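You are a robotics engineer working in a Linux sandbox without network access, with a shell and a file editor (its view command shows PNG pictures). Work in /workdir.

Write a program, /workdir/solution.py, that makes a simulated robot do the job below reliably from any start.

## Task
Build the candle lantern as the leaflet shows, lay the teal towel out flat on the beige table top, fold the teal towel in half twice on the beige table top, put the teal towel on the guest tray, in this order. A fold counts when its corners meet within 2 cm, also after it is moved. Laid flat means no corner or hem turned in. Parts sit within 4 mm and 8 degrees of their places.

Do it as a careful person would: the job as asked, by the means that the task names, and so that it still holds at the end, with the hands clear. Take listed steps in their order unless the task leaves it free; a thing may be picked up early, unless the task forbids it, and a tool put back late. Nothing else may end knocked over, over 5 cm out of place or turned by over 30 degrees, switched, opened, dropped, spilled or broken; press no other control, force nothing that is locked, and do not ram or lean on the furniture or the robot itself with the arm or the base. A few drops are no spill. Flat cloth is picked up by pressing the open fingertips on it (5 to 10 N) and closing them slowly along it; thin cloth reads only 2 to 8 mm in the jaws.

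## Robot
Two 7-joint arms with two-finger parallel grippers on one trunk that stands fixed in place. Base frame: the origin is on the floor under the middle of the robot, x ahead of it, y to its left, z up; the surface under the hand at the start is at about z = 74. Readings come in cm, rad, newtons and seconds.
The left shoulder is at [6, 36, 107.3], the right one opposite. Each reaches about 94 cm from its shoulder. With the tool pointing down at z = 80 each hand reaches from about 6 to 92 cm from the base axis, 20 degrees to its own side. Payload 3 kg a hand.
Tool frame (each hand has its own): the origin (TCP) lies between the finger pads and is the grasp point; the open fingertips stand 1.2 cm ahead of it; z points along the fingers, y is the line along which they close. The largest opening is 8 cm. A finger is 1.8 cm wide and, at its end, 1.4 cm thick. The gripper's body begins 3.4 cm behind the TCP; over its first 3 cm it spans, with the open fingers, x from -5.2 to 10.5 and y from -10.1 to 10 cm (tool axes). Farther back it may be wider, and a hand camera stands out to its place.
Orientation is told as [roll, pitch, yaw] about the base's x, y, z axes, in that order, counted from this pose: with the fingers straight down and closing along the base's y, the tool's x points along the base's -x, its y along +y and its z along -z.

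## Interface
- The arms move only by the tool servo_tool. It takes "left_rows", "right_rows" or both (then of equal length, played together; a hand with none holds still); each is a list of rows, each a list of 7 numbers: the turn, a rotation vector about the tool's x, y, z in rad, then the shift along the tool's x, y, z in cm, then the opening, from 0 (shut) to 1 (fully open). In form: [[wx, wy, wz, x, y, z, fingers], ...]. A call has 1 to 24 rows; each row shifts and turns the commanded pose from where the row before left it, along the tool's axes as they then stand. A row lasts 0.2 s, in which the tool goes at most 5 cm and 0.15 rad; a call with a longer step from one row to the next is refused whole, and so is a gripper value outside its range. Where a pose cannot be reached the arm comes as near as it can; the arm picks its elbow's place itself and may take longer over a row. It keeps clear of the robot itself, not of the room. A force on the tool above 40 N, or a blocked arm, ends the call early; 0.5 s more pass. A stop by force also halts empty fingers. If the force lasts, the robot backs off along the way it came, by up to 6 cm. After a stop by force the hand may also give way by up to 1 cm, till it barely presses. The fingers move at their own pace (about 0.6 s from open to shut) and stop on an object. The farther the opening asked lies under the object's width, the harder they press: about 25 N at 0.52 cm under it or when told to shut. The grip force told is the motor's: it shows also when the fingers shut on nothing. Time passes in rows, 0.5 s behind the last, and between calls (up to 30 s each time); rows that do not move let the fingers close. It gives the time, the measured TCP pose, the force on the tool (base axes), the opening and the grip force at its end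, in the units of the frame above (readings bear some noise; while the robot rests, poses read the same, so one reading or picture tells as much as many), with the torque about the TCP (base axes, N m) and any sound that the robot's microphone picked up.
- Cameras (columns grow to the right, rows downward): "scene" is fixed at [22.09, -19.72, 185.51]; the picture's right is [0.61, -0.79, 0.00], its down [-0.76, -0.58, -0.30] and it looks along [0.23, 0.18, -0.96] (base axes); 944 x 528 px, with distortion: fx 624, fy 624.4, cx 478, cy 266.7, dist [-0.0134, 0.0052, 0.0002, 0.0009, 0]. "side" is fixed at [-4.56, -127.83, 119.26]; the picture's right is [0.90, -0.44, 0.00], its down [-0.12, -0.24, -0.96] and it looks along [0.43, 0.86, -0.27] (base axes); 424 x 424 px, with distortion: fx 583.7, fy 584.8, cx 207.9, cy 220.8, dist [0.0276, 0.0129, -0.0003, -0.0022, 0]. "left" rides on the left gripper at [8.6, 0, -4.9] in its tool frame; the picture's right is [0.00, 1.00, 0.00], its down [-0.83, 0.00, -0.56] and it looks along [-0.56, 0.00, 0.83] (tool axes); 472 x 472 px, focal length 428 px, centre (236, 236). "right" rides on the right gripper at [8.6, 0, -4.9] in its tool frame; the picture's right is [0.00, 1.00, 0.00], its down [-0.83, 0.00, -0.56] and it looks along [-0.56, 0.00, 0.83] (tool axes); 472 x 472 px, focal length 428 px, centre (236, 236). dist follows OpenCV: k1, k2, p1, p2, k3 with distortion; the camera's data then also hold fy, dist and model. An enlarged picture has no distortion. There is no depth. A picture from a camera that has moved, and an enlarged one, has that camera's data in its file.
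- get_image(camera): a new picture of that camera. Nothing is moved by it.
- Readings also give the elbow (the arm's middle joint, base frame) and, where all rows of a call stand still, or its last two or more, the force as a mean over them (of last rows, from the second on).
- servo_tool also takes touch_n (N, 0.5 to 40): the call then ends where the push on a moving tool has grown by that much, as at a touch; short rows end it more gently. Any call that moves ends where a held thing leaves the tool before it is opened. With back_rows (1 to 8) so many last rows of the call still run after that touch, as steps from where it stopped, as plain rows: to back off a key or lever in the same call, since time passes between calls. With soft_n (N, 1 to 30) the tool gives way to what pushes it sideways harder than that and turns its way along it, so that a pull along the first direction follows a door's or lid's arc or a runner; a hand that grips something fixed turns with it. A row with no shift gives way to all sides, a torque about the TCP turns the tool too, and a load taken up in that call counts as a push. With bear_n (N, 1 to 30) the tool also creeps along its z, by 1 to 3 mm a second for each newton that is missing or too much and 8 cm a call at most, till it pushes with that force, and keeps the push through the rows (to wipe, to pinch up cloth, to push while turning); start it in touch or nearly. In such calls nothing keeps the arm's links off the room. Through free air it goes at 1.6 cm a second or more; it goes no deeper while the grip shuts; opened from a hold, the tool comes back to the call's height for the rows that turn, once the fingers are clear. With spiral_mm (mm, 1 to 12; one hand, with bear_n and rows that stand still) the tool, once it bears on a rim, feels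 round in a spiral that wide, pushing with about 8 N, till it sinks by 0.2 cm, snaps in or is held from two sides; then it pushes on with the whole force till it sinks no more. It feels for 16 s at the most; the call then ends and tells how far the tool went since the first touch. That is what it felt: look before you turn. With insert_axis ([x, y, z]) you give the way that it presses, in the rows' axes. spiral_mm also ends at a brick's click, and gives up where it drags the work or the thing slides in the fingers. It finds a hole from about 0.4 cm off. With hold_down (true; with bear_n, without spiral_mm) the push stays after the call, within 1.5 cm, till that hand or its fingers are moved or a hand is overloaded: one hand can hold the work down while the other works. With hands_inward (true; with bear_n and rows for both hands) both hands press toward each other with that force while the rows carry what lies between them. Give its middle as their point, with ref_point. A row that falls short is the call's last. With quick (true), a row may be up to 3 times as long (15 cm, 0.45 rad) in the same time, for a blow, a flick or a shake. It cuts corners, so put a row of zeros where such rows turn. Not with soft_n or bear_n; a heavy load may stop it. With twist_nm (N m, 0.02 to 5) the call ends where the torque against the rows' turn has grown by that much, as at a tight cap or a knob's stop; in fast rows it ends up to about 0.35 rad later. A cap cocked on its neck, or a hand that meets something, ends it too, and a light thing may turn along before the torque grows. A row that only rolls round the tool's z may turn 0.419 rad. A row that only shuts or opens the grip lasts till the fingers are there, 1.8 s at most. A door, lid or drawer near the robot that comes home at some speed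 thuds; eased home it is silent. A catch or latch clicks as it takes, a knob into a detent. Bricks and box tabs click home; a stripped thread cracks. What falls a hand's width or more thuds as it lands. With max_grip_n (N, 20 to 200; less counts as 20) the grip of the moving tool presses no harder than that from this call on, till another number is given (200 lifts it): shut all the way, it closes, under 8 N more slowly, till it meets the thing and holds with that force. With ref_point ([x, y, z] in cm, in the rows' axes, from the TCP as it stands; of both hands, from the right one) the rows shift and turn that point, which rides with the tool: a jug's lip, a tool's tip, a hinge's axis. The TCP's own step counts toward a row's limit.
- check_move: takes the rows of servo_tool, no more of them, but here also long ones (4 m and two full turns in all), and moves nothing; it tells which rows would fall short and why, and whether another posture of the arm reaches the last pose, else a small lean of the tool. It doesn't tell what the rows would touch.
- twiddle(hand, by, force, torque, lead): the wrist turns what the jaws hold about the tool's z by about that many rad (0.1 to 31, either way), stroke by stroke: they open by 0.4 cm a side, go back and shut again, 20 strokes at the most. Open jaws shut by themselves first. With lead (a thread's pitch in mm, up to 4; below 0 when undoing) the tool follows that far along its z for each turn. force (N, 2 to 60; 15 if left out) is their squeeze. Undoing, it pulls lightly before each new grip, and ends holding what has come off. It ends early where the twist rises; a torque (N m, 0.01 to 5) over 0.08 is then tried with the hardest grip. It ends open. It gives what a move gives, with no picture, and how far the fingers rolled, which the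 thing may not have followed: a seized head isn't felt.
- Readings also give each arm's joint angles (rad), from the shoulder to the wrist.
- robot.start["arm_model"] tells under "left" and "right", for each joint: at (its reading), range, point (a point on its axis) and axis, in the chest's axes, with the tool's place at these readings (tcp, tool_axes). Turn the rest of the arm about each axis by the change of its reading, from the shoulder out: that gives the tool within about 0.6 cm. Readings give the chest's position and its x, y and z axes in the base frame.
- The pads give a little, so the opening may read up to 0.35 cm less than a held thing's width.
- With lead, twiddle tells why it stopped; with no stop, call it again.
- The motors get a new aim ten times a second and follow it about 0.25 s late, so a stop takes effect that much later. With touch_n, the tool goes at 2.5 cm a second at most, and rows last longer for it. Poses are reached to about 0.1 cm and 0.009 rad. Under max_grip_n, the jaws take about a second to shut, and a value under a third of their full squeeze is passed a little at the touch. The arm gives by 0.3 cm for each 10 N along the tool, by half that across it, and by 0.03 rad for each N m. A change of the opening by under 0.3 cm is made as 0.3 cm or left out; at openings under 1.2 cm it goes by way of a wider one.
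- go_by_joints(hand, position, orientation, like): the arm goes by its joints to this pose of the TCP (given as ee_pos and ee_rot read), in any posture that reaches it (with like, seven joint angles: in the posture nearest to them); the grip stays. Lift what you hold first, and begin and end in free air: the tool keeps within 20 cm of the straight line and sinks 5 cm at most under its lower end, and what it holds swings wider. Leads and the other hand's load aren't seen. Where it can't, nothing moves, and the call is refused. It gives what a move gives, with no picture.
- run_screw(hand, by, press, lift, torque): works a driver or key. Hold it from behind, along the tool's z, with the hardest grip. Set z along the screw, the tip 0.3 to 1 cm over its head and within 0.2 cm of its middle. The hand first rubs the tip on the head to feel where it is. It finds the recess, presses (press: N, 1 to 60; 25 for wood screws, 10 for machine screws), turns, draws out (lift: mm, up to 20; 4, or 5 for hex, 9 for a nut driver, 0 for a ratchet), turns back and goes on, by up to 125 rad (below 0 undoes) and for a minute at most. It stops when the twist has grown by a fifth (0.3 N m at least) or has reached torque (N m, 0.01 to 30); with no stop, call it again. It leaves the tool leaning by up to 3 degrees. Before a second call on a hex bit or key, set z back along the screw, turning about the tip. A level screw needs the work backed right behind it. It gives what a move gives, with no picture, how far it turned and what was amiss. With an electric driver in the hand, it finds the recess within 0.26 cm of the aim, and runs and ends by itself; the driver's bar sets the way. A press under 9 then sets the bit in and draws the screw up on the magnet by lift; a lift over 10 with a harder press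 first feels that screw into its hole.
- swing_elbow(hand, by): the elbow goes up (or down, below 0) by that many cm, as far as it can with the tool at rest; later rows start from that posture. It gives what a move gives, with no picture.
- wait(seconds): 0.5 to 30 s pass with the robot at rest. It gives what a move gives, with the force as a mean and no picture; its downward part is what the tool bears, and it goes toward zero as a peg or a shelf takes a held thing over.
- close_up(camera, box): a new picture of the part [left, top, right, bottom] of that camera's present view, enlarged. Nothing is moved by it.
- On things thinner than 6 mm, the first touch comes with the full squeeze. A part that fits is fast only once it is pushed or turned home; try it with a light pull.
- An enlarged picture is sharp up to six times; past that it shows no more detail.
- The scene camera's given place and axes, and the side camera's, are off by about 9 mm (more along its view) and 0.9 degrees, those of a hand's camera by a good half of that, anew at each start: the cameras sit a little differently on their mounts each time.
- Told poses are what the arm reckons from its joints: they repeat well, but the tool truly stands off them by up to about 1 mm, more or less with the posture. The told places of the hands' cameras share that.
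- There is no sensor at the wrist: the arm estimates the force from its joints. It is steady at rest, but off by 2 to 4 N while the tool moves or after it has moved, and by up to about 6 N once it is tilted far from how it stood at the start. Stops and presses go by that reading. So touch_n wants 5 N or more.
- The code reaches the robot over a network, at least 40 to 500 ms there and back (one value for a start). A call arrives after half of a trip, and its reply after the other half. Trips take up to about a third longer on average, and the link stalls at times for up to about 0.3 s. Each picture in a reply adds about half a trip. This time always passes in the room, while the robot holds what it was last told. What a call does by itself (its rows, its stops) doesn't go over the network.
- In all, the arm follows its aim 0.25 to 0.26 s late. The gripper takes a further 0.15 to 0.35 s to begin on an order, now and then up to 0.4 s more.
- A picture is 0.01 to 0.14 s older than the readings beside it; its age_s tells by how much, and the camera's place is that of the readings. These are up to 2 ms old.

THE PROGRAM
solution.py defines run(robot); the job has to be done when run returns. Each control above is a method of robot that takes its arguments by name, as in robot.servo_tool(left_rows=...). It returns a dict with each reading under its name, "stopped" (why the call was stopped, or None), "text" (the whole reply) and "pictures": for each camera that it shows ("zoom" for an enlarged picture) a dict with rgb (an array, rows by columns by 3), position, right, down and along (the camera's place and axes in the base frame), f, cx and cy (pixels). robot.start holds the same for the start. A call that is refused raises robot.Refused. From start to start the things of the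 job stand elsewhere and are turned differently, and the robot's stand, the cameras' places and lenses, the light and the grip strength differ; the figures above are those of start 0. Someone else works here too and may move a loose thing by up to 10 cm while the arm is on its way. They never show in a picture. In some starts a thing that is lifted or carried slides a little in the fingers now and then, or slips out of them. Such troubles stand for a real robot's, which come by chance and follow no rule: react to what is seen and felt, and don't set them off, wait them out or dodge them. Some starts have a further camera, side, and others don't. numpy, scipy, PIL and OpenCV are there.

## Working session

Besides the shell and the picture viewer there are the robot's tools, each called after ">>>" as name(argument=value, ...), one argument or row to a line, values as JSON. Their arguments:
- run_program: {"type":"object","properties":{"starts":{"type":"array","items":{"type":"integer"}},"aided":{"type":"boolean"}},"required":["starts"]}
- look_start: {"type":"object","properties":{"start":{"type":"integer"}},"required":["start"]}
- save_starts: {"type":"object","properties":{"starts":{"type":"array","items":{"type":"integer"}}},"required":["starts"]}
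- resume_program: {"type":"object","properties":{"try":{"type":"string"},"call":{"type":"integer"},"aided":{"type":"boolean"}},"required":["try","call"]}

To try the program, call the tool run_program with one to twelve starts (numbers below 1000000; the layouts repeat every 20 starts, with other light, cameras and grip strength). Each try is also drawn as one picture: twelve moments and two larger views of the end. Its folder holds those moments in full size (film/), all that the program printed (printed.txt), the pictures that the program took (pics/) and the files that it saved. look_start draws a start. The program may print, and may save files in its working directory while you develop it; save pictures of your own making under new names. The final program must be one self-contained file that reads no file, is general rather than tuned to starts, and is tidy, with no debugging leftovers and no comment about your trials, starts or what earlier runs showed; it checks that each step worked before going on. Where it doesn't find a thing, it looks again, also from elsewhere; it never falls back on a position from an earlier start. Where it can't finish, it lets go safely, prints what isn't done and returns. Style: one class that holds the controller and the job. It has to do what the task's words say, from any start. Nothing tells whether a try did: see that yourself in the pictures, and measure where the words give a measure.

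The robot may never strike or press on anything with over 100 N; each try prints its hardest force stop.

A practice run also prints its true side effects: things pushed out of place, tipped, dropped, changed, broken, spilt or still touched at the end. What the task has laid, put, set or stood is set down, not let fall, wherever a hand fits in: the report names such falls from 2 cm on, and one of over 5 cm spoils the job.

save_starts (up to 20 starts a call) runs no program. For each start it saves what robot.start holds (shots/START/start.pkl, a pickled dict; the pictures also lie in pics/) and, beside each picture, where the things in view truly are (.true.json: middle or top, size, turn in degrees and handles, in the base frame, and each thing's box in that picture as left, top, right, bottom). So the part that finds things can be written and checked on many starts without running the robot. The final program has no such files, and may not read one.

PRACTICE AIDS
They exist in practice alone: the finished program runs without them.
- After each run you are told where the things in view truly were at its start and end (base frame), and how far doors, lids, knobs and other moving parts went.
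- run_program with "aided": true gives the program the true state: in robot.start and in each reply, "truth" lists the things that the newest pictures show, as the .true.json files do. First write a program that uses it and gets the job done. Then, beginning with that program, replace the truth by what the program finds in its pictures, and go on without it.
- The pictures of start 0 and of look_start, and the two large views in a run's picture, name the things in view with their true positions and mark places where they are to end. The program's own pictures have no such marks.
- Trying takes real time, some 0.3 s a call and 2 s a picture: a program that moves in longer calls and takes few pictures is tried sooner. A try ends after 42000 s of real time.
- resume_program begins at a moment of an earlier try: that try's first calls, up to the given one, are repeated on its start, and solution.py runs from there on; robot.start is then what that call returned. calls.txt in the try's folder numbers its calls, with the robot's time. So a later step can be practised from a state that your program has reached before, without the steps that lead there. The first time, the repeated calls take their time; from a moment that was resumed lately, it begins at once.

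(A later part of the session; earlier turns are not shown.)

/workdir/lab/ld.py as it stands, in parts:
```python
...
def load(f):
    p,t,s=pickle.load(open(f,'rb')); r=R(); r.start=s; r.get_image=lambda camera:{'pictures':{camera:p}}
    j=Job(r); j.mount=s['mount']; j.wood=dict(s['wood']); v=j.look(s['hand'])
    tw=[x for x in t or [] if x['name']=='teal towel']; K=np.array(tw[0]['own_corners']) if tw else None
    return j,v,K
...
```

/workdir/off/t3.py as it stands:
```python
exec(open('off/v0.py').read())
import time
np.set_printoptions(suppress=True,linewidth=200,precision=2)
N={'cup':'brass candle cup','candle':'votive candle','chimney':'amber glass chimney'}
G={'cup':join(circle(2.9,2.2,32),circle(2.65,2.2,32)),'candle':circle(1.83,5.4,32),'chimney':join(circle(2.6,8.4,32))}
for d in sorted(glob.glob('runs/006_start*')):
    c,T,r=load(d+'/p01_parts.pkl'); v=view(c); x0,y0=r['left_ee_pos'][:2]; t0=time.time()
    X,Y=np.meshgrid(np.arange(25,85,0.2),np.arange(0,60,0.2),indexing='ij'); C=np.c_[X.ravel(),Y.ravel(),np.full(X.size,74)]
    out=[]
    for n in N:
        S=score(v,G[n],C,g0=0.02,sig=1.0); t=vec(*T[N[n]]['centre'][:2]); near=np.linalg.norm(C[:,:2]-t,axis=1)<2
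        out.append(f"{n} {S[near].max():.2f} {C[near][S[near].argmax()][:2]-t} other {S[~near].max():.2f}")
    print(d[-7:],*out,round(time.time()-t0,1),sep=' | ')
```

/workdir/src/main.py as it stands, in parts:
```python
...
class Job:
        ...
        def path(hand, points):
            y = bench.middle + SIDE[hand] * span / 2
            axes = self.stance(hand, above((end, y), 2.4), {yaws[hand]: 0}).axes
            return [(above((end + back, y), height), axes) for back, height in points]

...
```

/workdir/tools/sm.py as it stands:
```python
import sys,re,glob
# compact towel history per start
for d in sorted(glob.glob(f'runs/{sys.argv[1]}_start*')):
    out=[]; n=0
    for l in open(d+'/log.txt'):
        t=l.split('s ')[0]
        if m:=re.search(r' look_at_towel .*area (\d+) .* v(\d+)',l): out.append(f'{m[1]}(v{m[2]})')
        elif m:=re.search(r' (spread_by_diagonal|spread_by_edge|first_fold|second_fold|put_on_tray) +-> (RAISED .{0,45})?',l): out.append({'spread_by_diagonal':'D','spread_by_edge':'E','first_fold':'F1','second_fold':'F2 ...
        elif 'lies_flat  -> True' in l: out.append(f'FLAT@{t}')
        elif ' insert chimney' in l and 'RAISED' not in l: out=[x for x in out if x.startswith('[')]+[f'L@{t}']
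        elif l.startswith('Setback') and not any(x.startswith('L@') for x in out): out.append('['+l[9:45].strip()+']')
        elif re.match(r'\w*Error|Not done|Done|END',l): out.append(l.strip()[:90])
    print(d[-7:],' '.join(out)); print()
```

```bash
cd /workdir; cat tools/f1.py; python3 tools/f1.py 041 | cut -c1-230; ls -la --time-style=full-iso runs/041_start62 | sed -n '1,12p'; tail -2 runs/041_start62/log.txt | cut -c1-200; head -5 runs/041_start62/calls.txt
```

```text
import sys,re,glob,json,numpy as np
np.set_printoptions(precision=1,suppress=True,floatmode='fixed',linewidth=200)
def vs(s): return [np.array(v.split(),float) for v in re.findall(r'\[([-\d. ]+)\]',s)]
for run in sys.argv[1:]:
 for d in sorted(glob.glob(f'runs/{run}_start*')):
    L=open(d+'/log.txt').read().split('\n')
    for i,l in enumerate(L):
        if not l.startswith('DATA'): continue
        r=json.loads(l[5:]); K=np.array(r['K'])
        if r['tag']=='flat':
            o=np.argsort(K[:,1]); b=sorted(o[:2],key=lambda i:K[i,0]); t=sorted(o[2:],key=lambda i:K[i,0]); O=[b[0],t[0],t[1],b[1]]; P=r; i0=i; F=K[O]
        if r['tag']=='half':
            blk=L[i0:i]; pin=[x for x in blk if ' pinch ' in x]; rel=[x for x in blk if ' release ' in x]
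            if not rel: continue
            H=K[O]; T=vs(pin[0].split('|')[1])[::2]; g=re.findall(r' g(\S+)',pin[0]); T2=vs(rel[0].split('|')[1])[::2]
            # offsets of the pinch from the true midline, and from the long hems
            mn,mf=(F[0]+F[1])[:2]/2,(F[2]+F[3])[:2]/2; u=(mf-mn)/np.linalg.norm(mf-mn); w=np.array([-u[1],u[0]])
            print(d[5:8],d[-2:],f"v{r.get('v')} ps{P['psi']:.2f} n{P['near']:.2f} f{P['far']:.2f} | n{(H[1]-H[0])[:2]} f{(H[2]-H[3])[:2]} | off R{(T[1][:2]-mn)@w:.1f} L{(T[0][:2]-mn)@w:.1f} in R{(T[1][:2]-mn)@u:.1f} L{(mf-T[0][:2])@u:.1f} g{g} dx{T2[1][0]-T[1][0]:.1f} | botN{(H[0]-T2[1])[:2]} topN{(H[1]-T2[1])[:2]} botF{(H[3]-T2[0])[:2]} topF{(H[2]-T2[0])[:2]}",'SHORT'*any('SHORT' in x for x in blk))
041 60 v48 ps-0.08 n0.54 f0.29 | n[-1.2  0.8] f[-1.4  2.5] | off R0.2 L0.2 in R3.6 L2.2 g['0.4', '0.42'] dx9.0 | botN[-2.1 19.4] topN[-3.3 20.2] botF[ 4.4 17.2] topF[ 3.0 19.7] 
041 60 v62 ps-0.20 n0.47 f0.68 | n[-1.3  0.0] f[-1.5  0.8] | off R0.5 L0.3 in R3.4 L2.4 g['0.55', '0.43'] dx7.5 | botN[-2.1 20.4] topN[-3.4 20.4] botF[ 4.6 19.1] topF[ 3.1 19.9] 
041 61 v75 ps-0.09 n0.46 f0.56 | n[-1.1  0.5] f[-1.3  3.0] | off R0.1 L0.2 in R3.0 L3.0 g['0.45', '0.46'] dx1.2 | botN[-1.2 20.1] topN[-2.3 20.6] botF[ 5.0 16.8] topF[ 3.7 19.8] 
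041 62 v64 ps-0.14 n0.63 f0.33 | n[-1.5  0.3] f[-1.6  1.4] | off R0.1 L0.1 in R3.6 L2.3 g['0.47', '0.6'] dx2.1 | botN[-2.0 20.0] topN[-3.5 20.3] botF[ 4.6 18.5] topF[ 3.0 19.9] 
041 62 v84 ps-0.12 n0.64 f0.26 | n[-0.9  0.2] f[-0.5  1.6] | off R0.3 L0.5 in R3.6 L2.1 g['0.42', '0.45'] dx1.7 | botN[-2.2 20.2] topN[-3.1 20.4] botF[ 4.0 18.2] topF[ 3.5 19.8] 
041 65 v48 ps-0.09 n0.55 f0.65 | n[-1.1  1.2] f[1.8 5.2] | off R0.2 L0.3 in R3.6 L2.2 g['0.45', '0.59'] dx0.2 | botN[-1.8 19.8] topN[-2.9 21.0] botF[ 1.9 14.3] topF[ 3.7 19.5] 
041 65 v67 ps-0.19 n0.54 f0.63 | n[-2.4 -1.4] f[-2.3  2.6] | off R0.7 L0.3 in R3.6 L1.9 g['0.63', '0.63'] dx-0.8 | botN[-1.8 20.3] topN[-4.2 18.9] botF[ 4.4 17.5] topF[ 2.1 20.1] 
041 67 v48 ps-0.17 n0.55 f0.59 | n[-0.6  0.9] f[-0.4  2.6] | off R0.7 L0.2 in R2.9 L2.1 g['0.43', '0.65'] dx4.4 | botN[-2.0 19.9] topN[-2.6 20.8] botF[ 4.2 17.2] topF[ 3.8 19.8] 
041 67 v66 ps-0.14 n0.51 f0.22 | n[-0.6  0.5] f[-0.8  1.4] | off R0.2 L0.2 in R3.5 L2.4 g['0.49', '0.61'] dx3.9 | botN[-2.5 19.7] topN[-3.1 20.2] botF[ 4.3 18.5] topF[ 3.5 19.9] 
041 68 v53 ps-0.17 n0.45 f0.37 | n[-1.1  0.6] f[-1.2  2.0] | off R0.5 L0.1 in R3.4 L2.3 g['0.44', '0.62'] dx2.5 | botN[-2.3 19.8] topN[-3.4 20.4] botF[ 4.3 17.6] topF[ 3.1 19.6] 
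041 68 v66 ps-0.19 n0.51 f0.36 | n[-2.3  0.0] f[-1.8  2.1] | off R-0.0 L0.1 in R3.4 L2.1 g['0.62', '0.62'] dx2.8 | botN[-1.8 19.8] topN[-4.1 19.8] botF[ 4.4 17.7] topF[ 2.6 19.8] 
041 70 v59 ps-0.16 n0.46 f0.31 | n[-2.0  0.0] f[-2.1  2.5] | off R0.1 L0.3 in R3.6 L2.3 g['0.46', '0.46'] dx2.3 | botN[-1.2 20.3] topN[-3.2 20.3] botF[ 5.3 17.4] topF[ 3.2 19.9] 
041 73 v73 ps-0.14 n0.49 f0.26 | n[-1.5  1.3] f[-1.8  2.2] | off R0.3 L0.4 in R3.4 L2.7 g['0.46', '0.46'] dx0.2 | botN[-1.1 19.4] topN[-2.6 20.7] botF[ 5.3 17.1] topF[ 3.5 19.3] 
041 74 v54 ps-0.09 n0.46 f0.61 | n[-2.9 -2.5] f[-2.7  4.5] | off R0.9 L0.6 in R3.1 L2.5 g['0.4', '0.4'] dx0.9 | botN[-1.0 20.6] topN[-3.9 18.1] botF[ 5.3 15.7] topF[ 2.6 20.2] 
041 75 v74 ps-0.18 n0.53 f0.66 | n[-2.4  0.2] f[-2.4  3.4] | off R0.0 L0.3 in R3.4 L2.3 g['0.45', '0.45'] dx-0.1 | botN[-0.7 20.2] topN[-3.1 20.4] botF[ 5.6 16.4] topF[ 3.2 19.8] 
041 78 v46 ps-0.12 n0.57 f0.62 | n[-1.4  0.1] f[-1.6  2.3] | off R0.5 L0.4 in R3.5 L2.6 g['0.46', '0.46'] dx0.4 | botN[-1.5 20.3] topN[-2.9 20.4] botF[ 5.1 17.2] topF[ 3.5 19.5] 
041 78 v67 ps-0.18 n0.61 f0.55 | n[-1.4  0.4] f[-1.3  2.5] | off R0.4 L0.3 in R3.3 L2.8 g['0.49', '0.61'] dx0.4 | botN[-1.2 20.1] topN[-2.6 20.5] botF[ 5.2 17.3] topF[ 3.9 19.8] 
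total 58320
drwxr-xr-x   4 agent agent    4096 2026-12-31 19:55:53.967949048 +0000 .
drwxr-xr-x 104 agent agent    4096 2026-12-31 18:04:36.835705004 +0000 ..
-rw-r--r--   1 agent agent   78476 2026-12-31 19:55:12.794451884 +0000 arm.txt
-rw-r--r--   1 agent agent   10327 1970-01-01 00:00:00.000000000 +0000 calls.txt
drwxr-xr-x   2 agent agent    4096 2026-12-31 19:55:53.931949046 +0000 film
-rw-r--r--   1 agent agent 1375973 1970-01-01 00:00:00.000000000 +0000 film.png
-rw-r--r--   1 agent agent   21624 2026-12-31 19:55:13.699947576 +0000 log.txt
-rw-r--r--   1 agent agent  671953 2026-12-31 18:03:57.806087894 +0000 p001_find_tray_r.pkl
-rw-r--r--   1 agent agent  672032 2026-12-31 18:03:59.278255916 +0000 p002_survey_l.pkl
-rw-r--r--   1 agent agent  672069 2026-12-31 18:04:04.271923979 +0000 p003_part_views_l.pkl
-rw-r--r--   1 agent agent  672083 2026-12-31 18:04:08.682798916 +0000 p004_part_views_l.pkl
DATA {"tag": "tray", "t": 1002.6, "v": 86, "K": [[53.1, -30.5, 2.1], [52.8, -30.9, 1.5], [52.4, -31.7, 0.9], [51.6, -32.5, 3.9]]}
END 1002.6 real 6684
1 1.6 s servo_tool
2 3.5 s servo_tool
3 3.6 s get_image
4 3.8 s get_image
5 5.2 s servo_tool
```

```bash
cd /workdir; cat lab/p1.py lab/ld.py; sed -n 1,15p runs/041_start62/log.txt | cut -c1-260;  sed -n 30,42p runs/041_start62/log.txt | cut -c1-260
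```

```text
from ld import *
import json
ims=[]; tag=sys.argv[2]
for d in sorted(glob.glob(f'/workdir/runs/{sys.argv[1]}_start*')):
    for l in open(d+'/log.txt'):
        if l.startswith('DATA'):
            r=json.loads(l[5:])
            if r['tag']!=tag: continue
            f=glob.glob(f"{d}/p{r['v']:03d}*.pkl")[0]; j,v,K=load(f)
            if np.abs(K-[0,0,74]-r['K']).max()>.3: continue
            t=j.find_towel(v); c=t.box.middle; h=16 if tag!='half' else 19
            g=lattice(c[0]+np.linspace(h,-h,400),c[1]+np.linspace(h,-h,400),[75.2]); px=j.pixels(v,g).reshape(400,400,2)
            im=cv2.remap(v.picture['rgb'][...,::-1].copy(),px,None,cv2.INTER_CUBIC).astype(np.float32); im=np.clip((im-20)*200/(np.percentile(im,80)-20),0,255).astype(np.uint8)
            for k in K:
                q=np.unravel_index(np.argmin(((px-j.pixels(v,k))**2).sum(-1)),(400,400)); cv2.circle(im,(int(q[1]),int(q[0])),2,(0,0,255),-1)
            cv2.putText(im,f"{d[-2:]} v{r['v']}",(5,20),0,.6,(0,0,0),2); ims.append(im)
show(ims[:12],4,400)
import sys,pickle,glob,re,numpy as np,cv2
sys.path.insert(0,'/workdir/src'); import importlib, main as M
from main import *
class R: pass
def load(f):
    p,t,s=pickle.load(open(f,'rb')); r=R(); r.start=s; r.get_image=lambda camera:{'pictures':{camera:p}}
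    j=Job(r); j.mount=s['mount']; j.wood=dict(s['wood']); v=j.look(s['hand'])
    tw=[x for x in t or [] if x['name']=='teal towel']; K=np.array(tw[0]['own_corners']) if tw else None
    return j,v,K
def looks(run):
    for d in sorted(glob.glob(f'/workdir/runs/{run}_start*')):
        for l in open(d+'/log.txt'):
            if m:=re.search(r' look_at_towel .*area (\d+) .* v(\d+)',l):
                yield d.split('start')[1],int(m[2]),int(m[1]),glob.glob(f'{d}/p{int(m[2]):03d}*.pkl')[0]
def show(ims,cols,W=300,name='a'):
    ims=[cv2.resize(i,(W,W*i.shape[0]//i.shape[1]),interpolation=cv2.INTER_AREA) for i in ims]
    while len(ims)%cols: ims.append(ims[0]*0)
    cv2.imwrite(f'/workdir/v/{name}.png',np.vstack([np.hstack(ims[i:i+cols]) for i in range(0,len(ims),cols)]))
def img(v):
    im=v.picture['rgb'][:350,:,::-1].astype(np.float32); return np.ascontiguousarray(np.clip(im*170/np.percentile(im,80),0,255).astype(np.uint8))
4s #3  find_tray  -> v1 (middle=[45.40 -38.80] length=34.60 width=22.20 axis=[1.00 -0.00])T[45.4, -38.5, 75.1] tilt 0 yaw -90.0
4s #4  find_edges  -> None near 18.6 wall 58.6 T[58.4, -4.0, 74.0]
12s #12  part_views  -> (v3 v4 v5 v6) 
12s #12  find_edges  -> None near 23.0 wall 61.0 T[58.4, -4.0, 74.0]
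14s #14  find_leaflet 0.6 -> None (foot=[66.40 10.00] back=[0.98 -0.21])T[75.9, 7.2, 87.3] tilt 0 yaw -103.0
14s #14  find_parts  -> {cup:[40.20 36.10 74.00] can:[51.90 39.70 74.00] chi:[53.70 27.10 74.00]} T[40.5, 36.3, 75.1] T[52.4, 40.1, 76.7] T[54.3, 27.2, 78.2]
30s #24  calibrate right -> True [0.040 -0.074 0.127 0.001 -0.005 0.000]
36s #26  find_tray  -> v13 (middle=[45.20 -38.50] length=34.60 width=22.00 axis=[1.00 0.00])T[45.4, -38.5, 75.1] tilt 0 yaw -90.0
45s #33  calibrate left -> True [-0.010 0.016 -0.545 0.000 0.000 -0.000]
45s #33 survey  -> None 
53s #36 look_at_towel  -> towel(area 373 25.3x21.9 at [47.7 -5.5] ax [0.41 0.91] tips [35 -13]115 [54 -17]115 [44 5]119 [49 7]119 [43 -17]121 [52 6]128 [39 2]137) v17 T [39.1 -2.5 0.3] [48.8 7.4 0.8] [53.6 -18.0 0.3] [35.5 -8.2 2.0] open 0.29
58s #39  sight_ring left -> ([40.49 36.28 76.20] v18) 
60s #41 pick left cup -> RAISED the cup is no longer where it was T[46.5, 35.2, 75.1] tilt 0 yaw -168.0 | L[40.5 36.4 79.2] g8.0 f[0 1 1]
Setback: the cup is no longer where it was
64s #43 let_go  -> None 
97s #70  sight_ring left -> ([47.62 34.92 76.20] v29) 
100s #73 pick left cup -> RAISED the fingers met something on the way down to the cup T[47.7, 34.9, 75.1] tilt 0 yaw -168.0 | L[47.9 35.0 80.1] g7.97 f[-0 -1 3]
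Setback: the fingers met something on the way down to the cup
103s #74 let_go  -> None 
105s #76 find_tray  -> v31 (middle=[45.30 -38.50] length=34.40 width=22.00 axis=[1.00 -0.00])T[45.4, -38.5, 75.1] tilt 0 yaw -90.0
109s #79  sight_ring left -> ([47.58 34.93 76.20] v32) 
113s #82 pick left cup -> RAISED the fingers met something on the way down to the cup T[47.7, 34.9, 75.1] tilt 0 yaw -168.0 | L[47.6 35.0 77.2] g8.0 f[1 -1 -0]
Setback: the fingers met something on the way down to the cup
115s #83 let_go  -> None 
117s #85 find_tray  -> v34 (middle=[45.20 -38.50] length=34.60 width=22.00 axis=[1.00 -0.00])T[45.4, -38.5, 75.1] tilt 0 yaw -90.0
122s #88  sight_ring left -> ([47.59 34.98 76.20] v35) 
130s #93 pick left cup -> (pitch=0 bias=0) T[47.6, 34.8, 83.1] tilt 0 yaw -168.0 | L[47.5 34.9 84.2] g5.75 f[1 1 -2]
130s #93 free_spot  -> [40.00 13.50 74.00] 
```

```bash
cd /workdir/lab; cat t3.py t4.py; ls -la *.pkl *.npy 2>/dev/null
```

```text
import pickle,numpy as np
np.set_printoptions(precision=2,suppress=True,linewidth=160)
R=pickle.load(open('tips.pkl','rb')); X=np.array([r[2] for r in R]); F=np.array([r[0] for r in R])
good=(X[:,0]<1.2)&(X[:,1]<1.2); heap=X[:,3]<450
for nm,m in(('heap',heap),('spread',~heap)):
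    print(nm,m.sum(),(good&m).sum())
    for q in(10,50,90): print(' good',np.percentile(X[good&m,4:],q,0),' bad',np.percentile(X[~good&m,4:],q,0))
def ev(name,cost):
    o=[]
    for m in(heap,~heap):
        fs=[f for f in set(F[m]) if good[F==f].any()]; pk=[np.flatnonzero(F==f)[cost[F==f].argmin()] for f in fs]; o.append(f'{good[pk].sum()}/{len(fs)} of {len(set(F[m]))} c2:{(X[pk,2]==2).sum()}')
    print(name,o)
ev('angle',abs(X[:,4]-105)/25)
for k in(8,9,10):
  for w in(.5,1,2,4): ev(f'angle+{w}log s{k}',abs(X[:,4]-105)/25+w*np.log(X[:,k]+.01))
for w in (1,2): ev('a4',abs(X[:,4]-105)/25+abs(X[:,6]-98)/25+w*np.log(X[:,9]+.01))
from ld import *
ims=[]; seenl=set(); rows=[]
for run in('041','040','016'):
  for d in sorted(glob.glob(f'/workdir/runs/{run}_start*')):
    lay=int(d.split('start')[1])%20; f=sorted(glob.glob(d+'/p*look_at_towel*.pkl'))
    if not f: continue
    for ff in f[:2]:
        try: j,v,K=load(ff)
        except Exception: t=None; break
        t=j.find_towel(v)
        if t and t.whole: break
    if not t or K is None or t.area>460: continue
    red,blue,light,seen=j.chart(v,0.4); g=ndimage.gaussian_gradient_magnitude(light,1.0)/CELL
    ij=np.round((t.points-(GRID_X[0],GRID_Y[0]))/CELL).astype(int); mask=np.zeros(seen.shape,bool); mask[ij[:,0],ij[:,1]]=1
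    inner=ndimage.binary_erosion(mask,iterations=4); P=cells(inner); G=g[inner]; c=t.points.mean(0)
    for tip in t.tips:
        dk=np.linalg.norm(K[:,:2]-tip.point,axis=1); k=dk.argmin() if dk.min()<1.5 else -1; ri=np.linalg.norm(P-tip.point-3.2*tip.inward,axis=1)
        rows.append((d,k,tip.angle,np.linalg.norm(tip.point-c),G[ri<2.5].mean() if (ri<2.5).any() else .3,*(tip.point-c)))
    if lay in seenl: continue
    seenl.add(lay); h=19
    px=j.pixels(v,lattice(c[0]+np.linspace(h,-h,300),c[1]+np.linspace(h,-h,300),[74.5])).reshape(300,300,2)
    im=cv2.remap(v.picture['rgb'][...,::-1].copy(),px,None,cv2.INTER_CUBIC).astype(np.float32); im=np.clip((im-10)*200/(np.percentile(im,80)-10),0,255).astype(np.uint8)
    for n,k in enumerate(K):
        q=np.unravel_index(np.argmin(((px-j.pixels(v,k))**2).sum(-1)),(300,300)); cv2.putText(im,str(n),(int(q[1])-4,int(q[0])+4),0,.45,(0,0,255),2)
    cv2.putText(im,f"{lay}",(5,20),0,.6,(0,0,0),2); ims.append(im)
show(ims,6,300); pickle.dump(rows,open('heap.pkl','wb'))
D=np.array([r[0] for r in rows]); X=np.array([r[1:] for r in rows])
def ev(n,c): pk=[X[D==d][c[D==d].argmin(),0] for d in set(D)]; print(n,[pk.count(k) for k in(-1,0,1,2,3)])
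A=abs(X[:,1]-105)/25; ev('angle',A)
for w in(.1,.2,.4): 
    for u in(0,.5,1): ev(f'prot{w} sm{u}',A-w*X[:,2]+u*np.log(X[:,3]+.01))
for w in(.05,.1): ev(f'far{w}',A-w*X[:,4]+.5*np.log(X[:,3]+.01))
-rw-r--r-- 1 agent agent  35310 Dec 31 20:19 heap.pkl
-rw-r--r-- 1 agent agent 406173 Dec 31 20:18 tips.pkl
```

```bash
cd /workdir; python3 - <<'E'
import glob,json
for i in range(20):
    T={t['name']+('_top' if 'top' in t else ''):t for f in glob.glob(f'/workdir/shots/{i}/pics/*.true.json') for t in json.load(open(f))['things']}
    c=T['beige table top_top']['top'][:2]
    print(i,c,[T[n]['centre'][:2] for n in('brass candle cup','votive candle','amber glass chimney')],'mid',max(0,c[1]-23.5+29.5),'leaf',T['leaflet']['centre'][:2],T['leaflet']['yaw'])
E
python3 - <<'E'
import os,glob
fs=sorted(glob.glob('/workdir/runs/041_start62/p*.pkl'))
t0=os.path.getmtime(fs[0])
import pickle
for f in fs[::6]: print(os.path.basename(f),int(os.path.getmtime(f)-t0),pickle.load(open(f,'rb'))[2]['t'])
E
```

```text
0 [63.4, -14.0] [[47.4, 36.3], [33.4, 17.6], [50.2, 21.9]] mid 0 leaf [84.0, 0.4] -92.0
1 [63.4, -9.0] [[36.4, 31.9], [48.8, 30.5], [63.9, 37.5]] mid 0 leaf [81.0, 9.7] -75.0
2 [58.4, -4.0] [[40.6, 36.3], [52.4, 40.1], [54.3, 27.2]] mid 2.0 leaf [75.9, 7.2] -103.0
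3 [73.4, -9.0] [[50.6, 40.7], [66.5, 25.8], [48.2, 25.6]] mid 0 leaf [85.2, 2.9] -91.0
4 [58.4, 1.0] [[37.8, 37.5], [43.5, 45.8], [55.9, 36.1]] mid 7.0 leaf [76.2, 13.8] -96.0
5 [73.4, -4.0] [[53.2, 52.3], [55.9, 35.4], [45.7, 32.8]] mid 2.0 leaf [89.9, -3.2] -93.0
6 [73.4, -4.0] [[65.6, 37.3], [69.2, 21.6], [48.1, 29.2]] mid 2.0 leaf [87.7, 13.2] -79.0
7 [68.4, -4.0] [[59.7, 17.0], [41.7, 44.0], [46.7, 36.1]] mid 2.0 leaf [87.8, -5.0] -91.0
8 [58.4, 1.0] [[31.5, 19.7], [56.5, 39.4], [45.5, 51.8]] mid 7.0 leaf [77.2, 6.5] -101.0
9 [68.4, -9.0] [[56.5, 41.6], [57.9, 30.3], [69.7, 27.4]] mid 0 leaf [80.8, -1.4] -92.0
10 [68.4, -14.0] [[50.5, 28.9], [41.0, 12.1], [61.8, 31.3]] mid 0 leaf [84.4, -2.3] -86.0
11 [68.4, 1.0] [[45.2, 34.3], [57.8, 26.4], [74.9, 35.7]] mid 7.0 leaf [87.9, 5.2] -85.0
12 [68.4, -4.0] [[50.3, 28.3], [53.5, 47.1], [62.3, 39.9]] mid 2.0 leaf [86.6, -6.3] -84.0
13 [78.4, 1.0] [[51.8, 30.7], [63.9, 39.0], [66.3, 54.0]] mid 7.0 leaf [90.8, 5.2] -89.0
p001_find_tray_r.pkl 0 3.5
p007_survey_r.pkl 31 14.4
p013_find_tray_r.pkl 88 35.7
p019_pick_l.pkl 152 59.8
p025_find_tray_r.pkl 210 81.2
p031_find_tray_r.pkl 276 104.6
p037_sight_ring_r.pkl 392 147.2
p043_sight_ring_l.pkl 478 173.4
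p049_sight_ring_r.pkl 627 223.0
p055_sight_ring_r.pkl 765 265.2
p061_look_at_towel_r.pkl 1573 351.7
p067_take_tip_l.pkl 3040 537.5
p073_take_tip_r.pkl 3980 651.0
p079_take_tip_l.pkl 4926 764.2
p085_look_at_towel_r.pkl 6470 976.6Traceback (most recent call last):
  File "<stdin>", line 5, in <module>
KeyError: 'leaflet'
```

```bash
cd /workdir/lab; python3 - <<'E'
import pickle,numpy as np
rows=pickle.load(open('heap.pkl','rb'))
D=np.array([r[0] for r in rows]); X=np.array([r[1:] for r in rows])
def ev(n,c): pk=[X[D==d][c[D==d].argmin(),0] for d in set(D)]; print(n,[pk.count(k) for k in(-1,0,1,2,3)])
A=abs(X[:,1]-105)/25
for wx in(0,.03,.06,.1):
  for wy in(0,.03,.06,.1): ev(f'{wx} {wy}',A-wx*X[:,4]+wy*X[:,5])
E
cd /workdir; python3 tools/sm.py 041 | cut -c1-260
```

```text
0 0 [6, 0, 3, 18, 8]
0 0.03 [3, 0, 1, 29, 2]
0 0.06 [3, 0, 0, 31, 1]
0 0.1 [3, 0, 0, 30, 2]
0.03 0 [7, 0, 14, 14, 0]
0.03 0.03 [4, 0, 1, 30, 0]
0.03 0.06 [3, 0, 0, 32, 0]
0.03 0.1 [3, 0, 0, 32, 0]
0.06 0 [6, 0, 15, 14, 0]
0.06 0.03 [7, 0, 1, 27, 0]
0.06 0.06 [4, 0, 0, 31, 0]
0.06 0.1 [3, 0, 0, 32, 0]
0.1 0 [8, 0, 13, 14, 0]
0.1 0.03 [10, 0, 5, 20, 0]
0.1 0.06 [9, 0, 1, 25, 0]
0.1 0.1 [6, 0, 0, 29, 0]
start60 L@188 355(v39) D 540(v46) E 1283(v47) FLAT@366 674(v48) F1 376(v49) F2 355(v50) TRAY 343(v53) D 717(v59) E 1271(v60) E 1286(v61) FLAT@678 673(v62) F1 353(v63) F2 336(v64) TRAY 325(v67) D TimeoutError: cap END 961.3 real 7024

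start61 [the candle is no longer where it was] L@265 355(v46) D 779(v52) D 586(v64) D 864(v72) E 1093(v73) E 1301(v74) FLAT@904 679(v75) F1 374(v76) F2 377(v77) TRAY END 1010.4 real 6872

start62 [the cup is no longer where it was] [stopped in row 5 (left hand): the fo] [the fingers met something on the way] [the fingers met something on the way] [the fingers met something on the way] L@275 374(v57) D 746(v61) E 1016(v62) E 1291(v63) FLAT@454 6

start64 [the chimney is no longer where it wa] L@244 369(v45) D!stopped in row 3 (left hand): the held thing! 382(v47) D 731(v51) E!stopped in row 6 (right hand): the held thing! 361(v52) D 468(v61) D 428(v74) E 639(v75) E 1199(v76) E 1238(v77) E TimeoutError:

start65 L@202 434(v42) D 734(v46) E 1292(v47) FLAT@312 675(v48) F1 F2!the towel slipped out of the fingers! 285(v49) D 720(v56) E!stopped in row 4 (right hand): the held thing! 436(v57) D 730(v64) E 1224(v65) E 1268(v66) FLAT@771 679(v67) F1 378(v68) F2 359(v6

start67 L@231 406(v41) D 699(v46) E 1267(v47) FLAT@373 663(v48) F1 386(v49) F2!the folded towel measures 23.2 by 19.6 cm! 380(v50) D 541(v61) E 637(v62) E 1127(v63) E 1256(v64) E 1277(v65) FLAT@861 674(v66) F1 392(v67) F2!the folded towel measures 23.3 by 20.0

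start68 [the candle is no longer where it was] L@216 366(v43) D 848(v51) E 1294(v52) FLAT@432 675(v53) F1 379(v54) F2 359(v55) TRAY 353(v57) D 783(v64) E 1298(v65) FLAT@739 686(v66) F1 367(v67) F2 361(v68) TRAY END 840.8 real 5695

start70 L@180 358(v39) D 525(v47) D 479(v56) E 746(v57) E 1293(v58) FLAT@624 702(v59) F1 380(v60) F2 372(v61) TRAY 361(v64) D 663(v71) D TimeoutError: cap END 961.5 real 7294

start73 L@248 403(v47) D 356(v61) D 676(v70) E 1067(v71) E 1298(v72) FLAT@818 681(v73) F1 365(v74) F2 359(v75) TRAY END 921.2 real 7070

start74 [the cup is no longer where it was] L@262 386(v46) D 753(v51) E 1269(v52) E 1289(v53) FLAT@441 679(v54) F1 F2!the towel slipped out of the fingers! 429(v55) D 711(v62) D 488(v74) E 730(v75) E 1157(v76) E TimeoutError: cap END 962.0 real 6770

start75 [stopped in row 8 (left hand): the he] [the candle is no longer where it was] L@247 427(v48) D 686(v52) D!stopped in row 6 (right hand): the held thing! 307(v60) D 541(v70) E 1062(v71) E 1241(v72) E 1290(v73) FLAT@828 703(v74) F1 F2!the towel slipped o

start78 L@183 365(v38) D 735(v44) E 1280(v45) FLAT@336 674(v46) F1 372(v47) F2 363(v48) TRAY!the folded towel measures 25.3 by 17.0 cm! 353(v51) D 758(v59) E 999(v60) D 673(v64) E 1130(v65) E 1295(v66) FLAT@832 684(v67) F1 366(v68) F2 371(v69) TRAY END 931.1 r
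```

```bash
cd /workdir/lab; cat > h1.py <<'E'
from ld import *
import json
for d in sorted(glob.glob('/workdir/runs/041_start*')):
    for l in open(d+'/log.txt'):
        if l.startswith('DATA'):
            r=json.loads(l[5:])
            if r['tag'] in('half','packet'):
                f=glob.glob(f"{d}/p{r['v']:03d}*.pkl")[0]; p,t,s=pickle.load(open(f,'rb')); tw=[x for x in t if x['name']=='teal towel'][0]
                print(d[-2:],r['tag'],round(tw['top_z']-74,1),tw['lies_open'],end=' | ')
    print()
E
python3 h1.py; python3 p1.py 041 half
```

```text
60 half 2.1 0.51 | 60 packet 4.2 0.28 | 60 half 2.0 0.52 | 60 packet 3.5 0.27 | 
61 half 2.2 0.52 | 61 packet 5.0 0.29 | 
62 half 2.2 0.51 | 62 packet 3.6 0.29 | 62 half 2.0 0.52 | 62 packet 4.4 0.27 | 

65 half 2.3 0.51 | 65 packet 2.3 0.51 | 65 half 2.2 0.52 | 65 packet 3.7 0.29 | 
67 half 2.3 0.5 | 67 packet 4.5 0.29 | 67 half 2.2 0.51 | 67 packet 4.8 0.3 | 
68 half 2.3 0.52 | 68 packet 4.2 0.29 | 68 half 2.1 0.53 | 68 packet 3.5 0.28 | 
70 half 2.1 0.53 | 70 packet 3.6 0.29 | 
73 half 2.2 0.53 | 73 packet 3.9 0.28 | 
74 half 2.2 0.52 | 74 packet 2.2 0.52 | 
75 half 2.2 0.54 | 75 packet 2.2 0.54 | 
78 half 2.4 0.51 | 78 packet 5.3 0.29 | 78 half 2.1 0.52 | 78 packet 4.3 0.28 | 
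```

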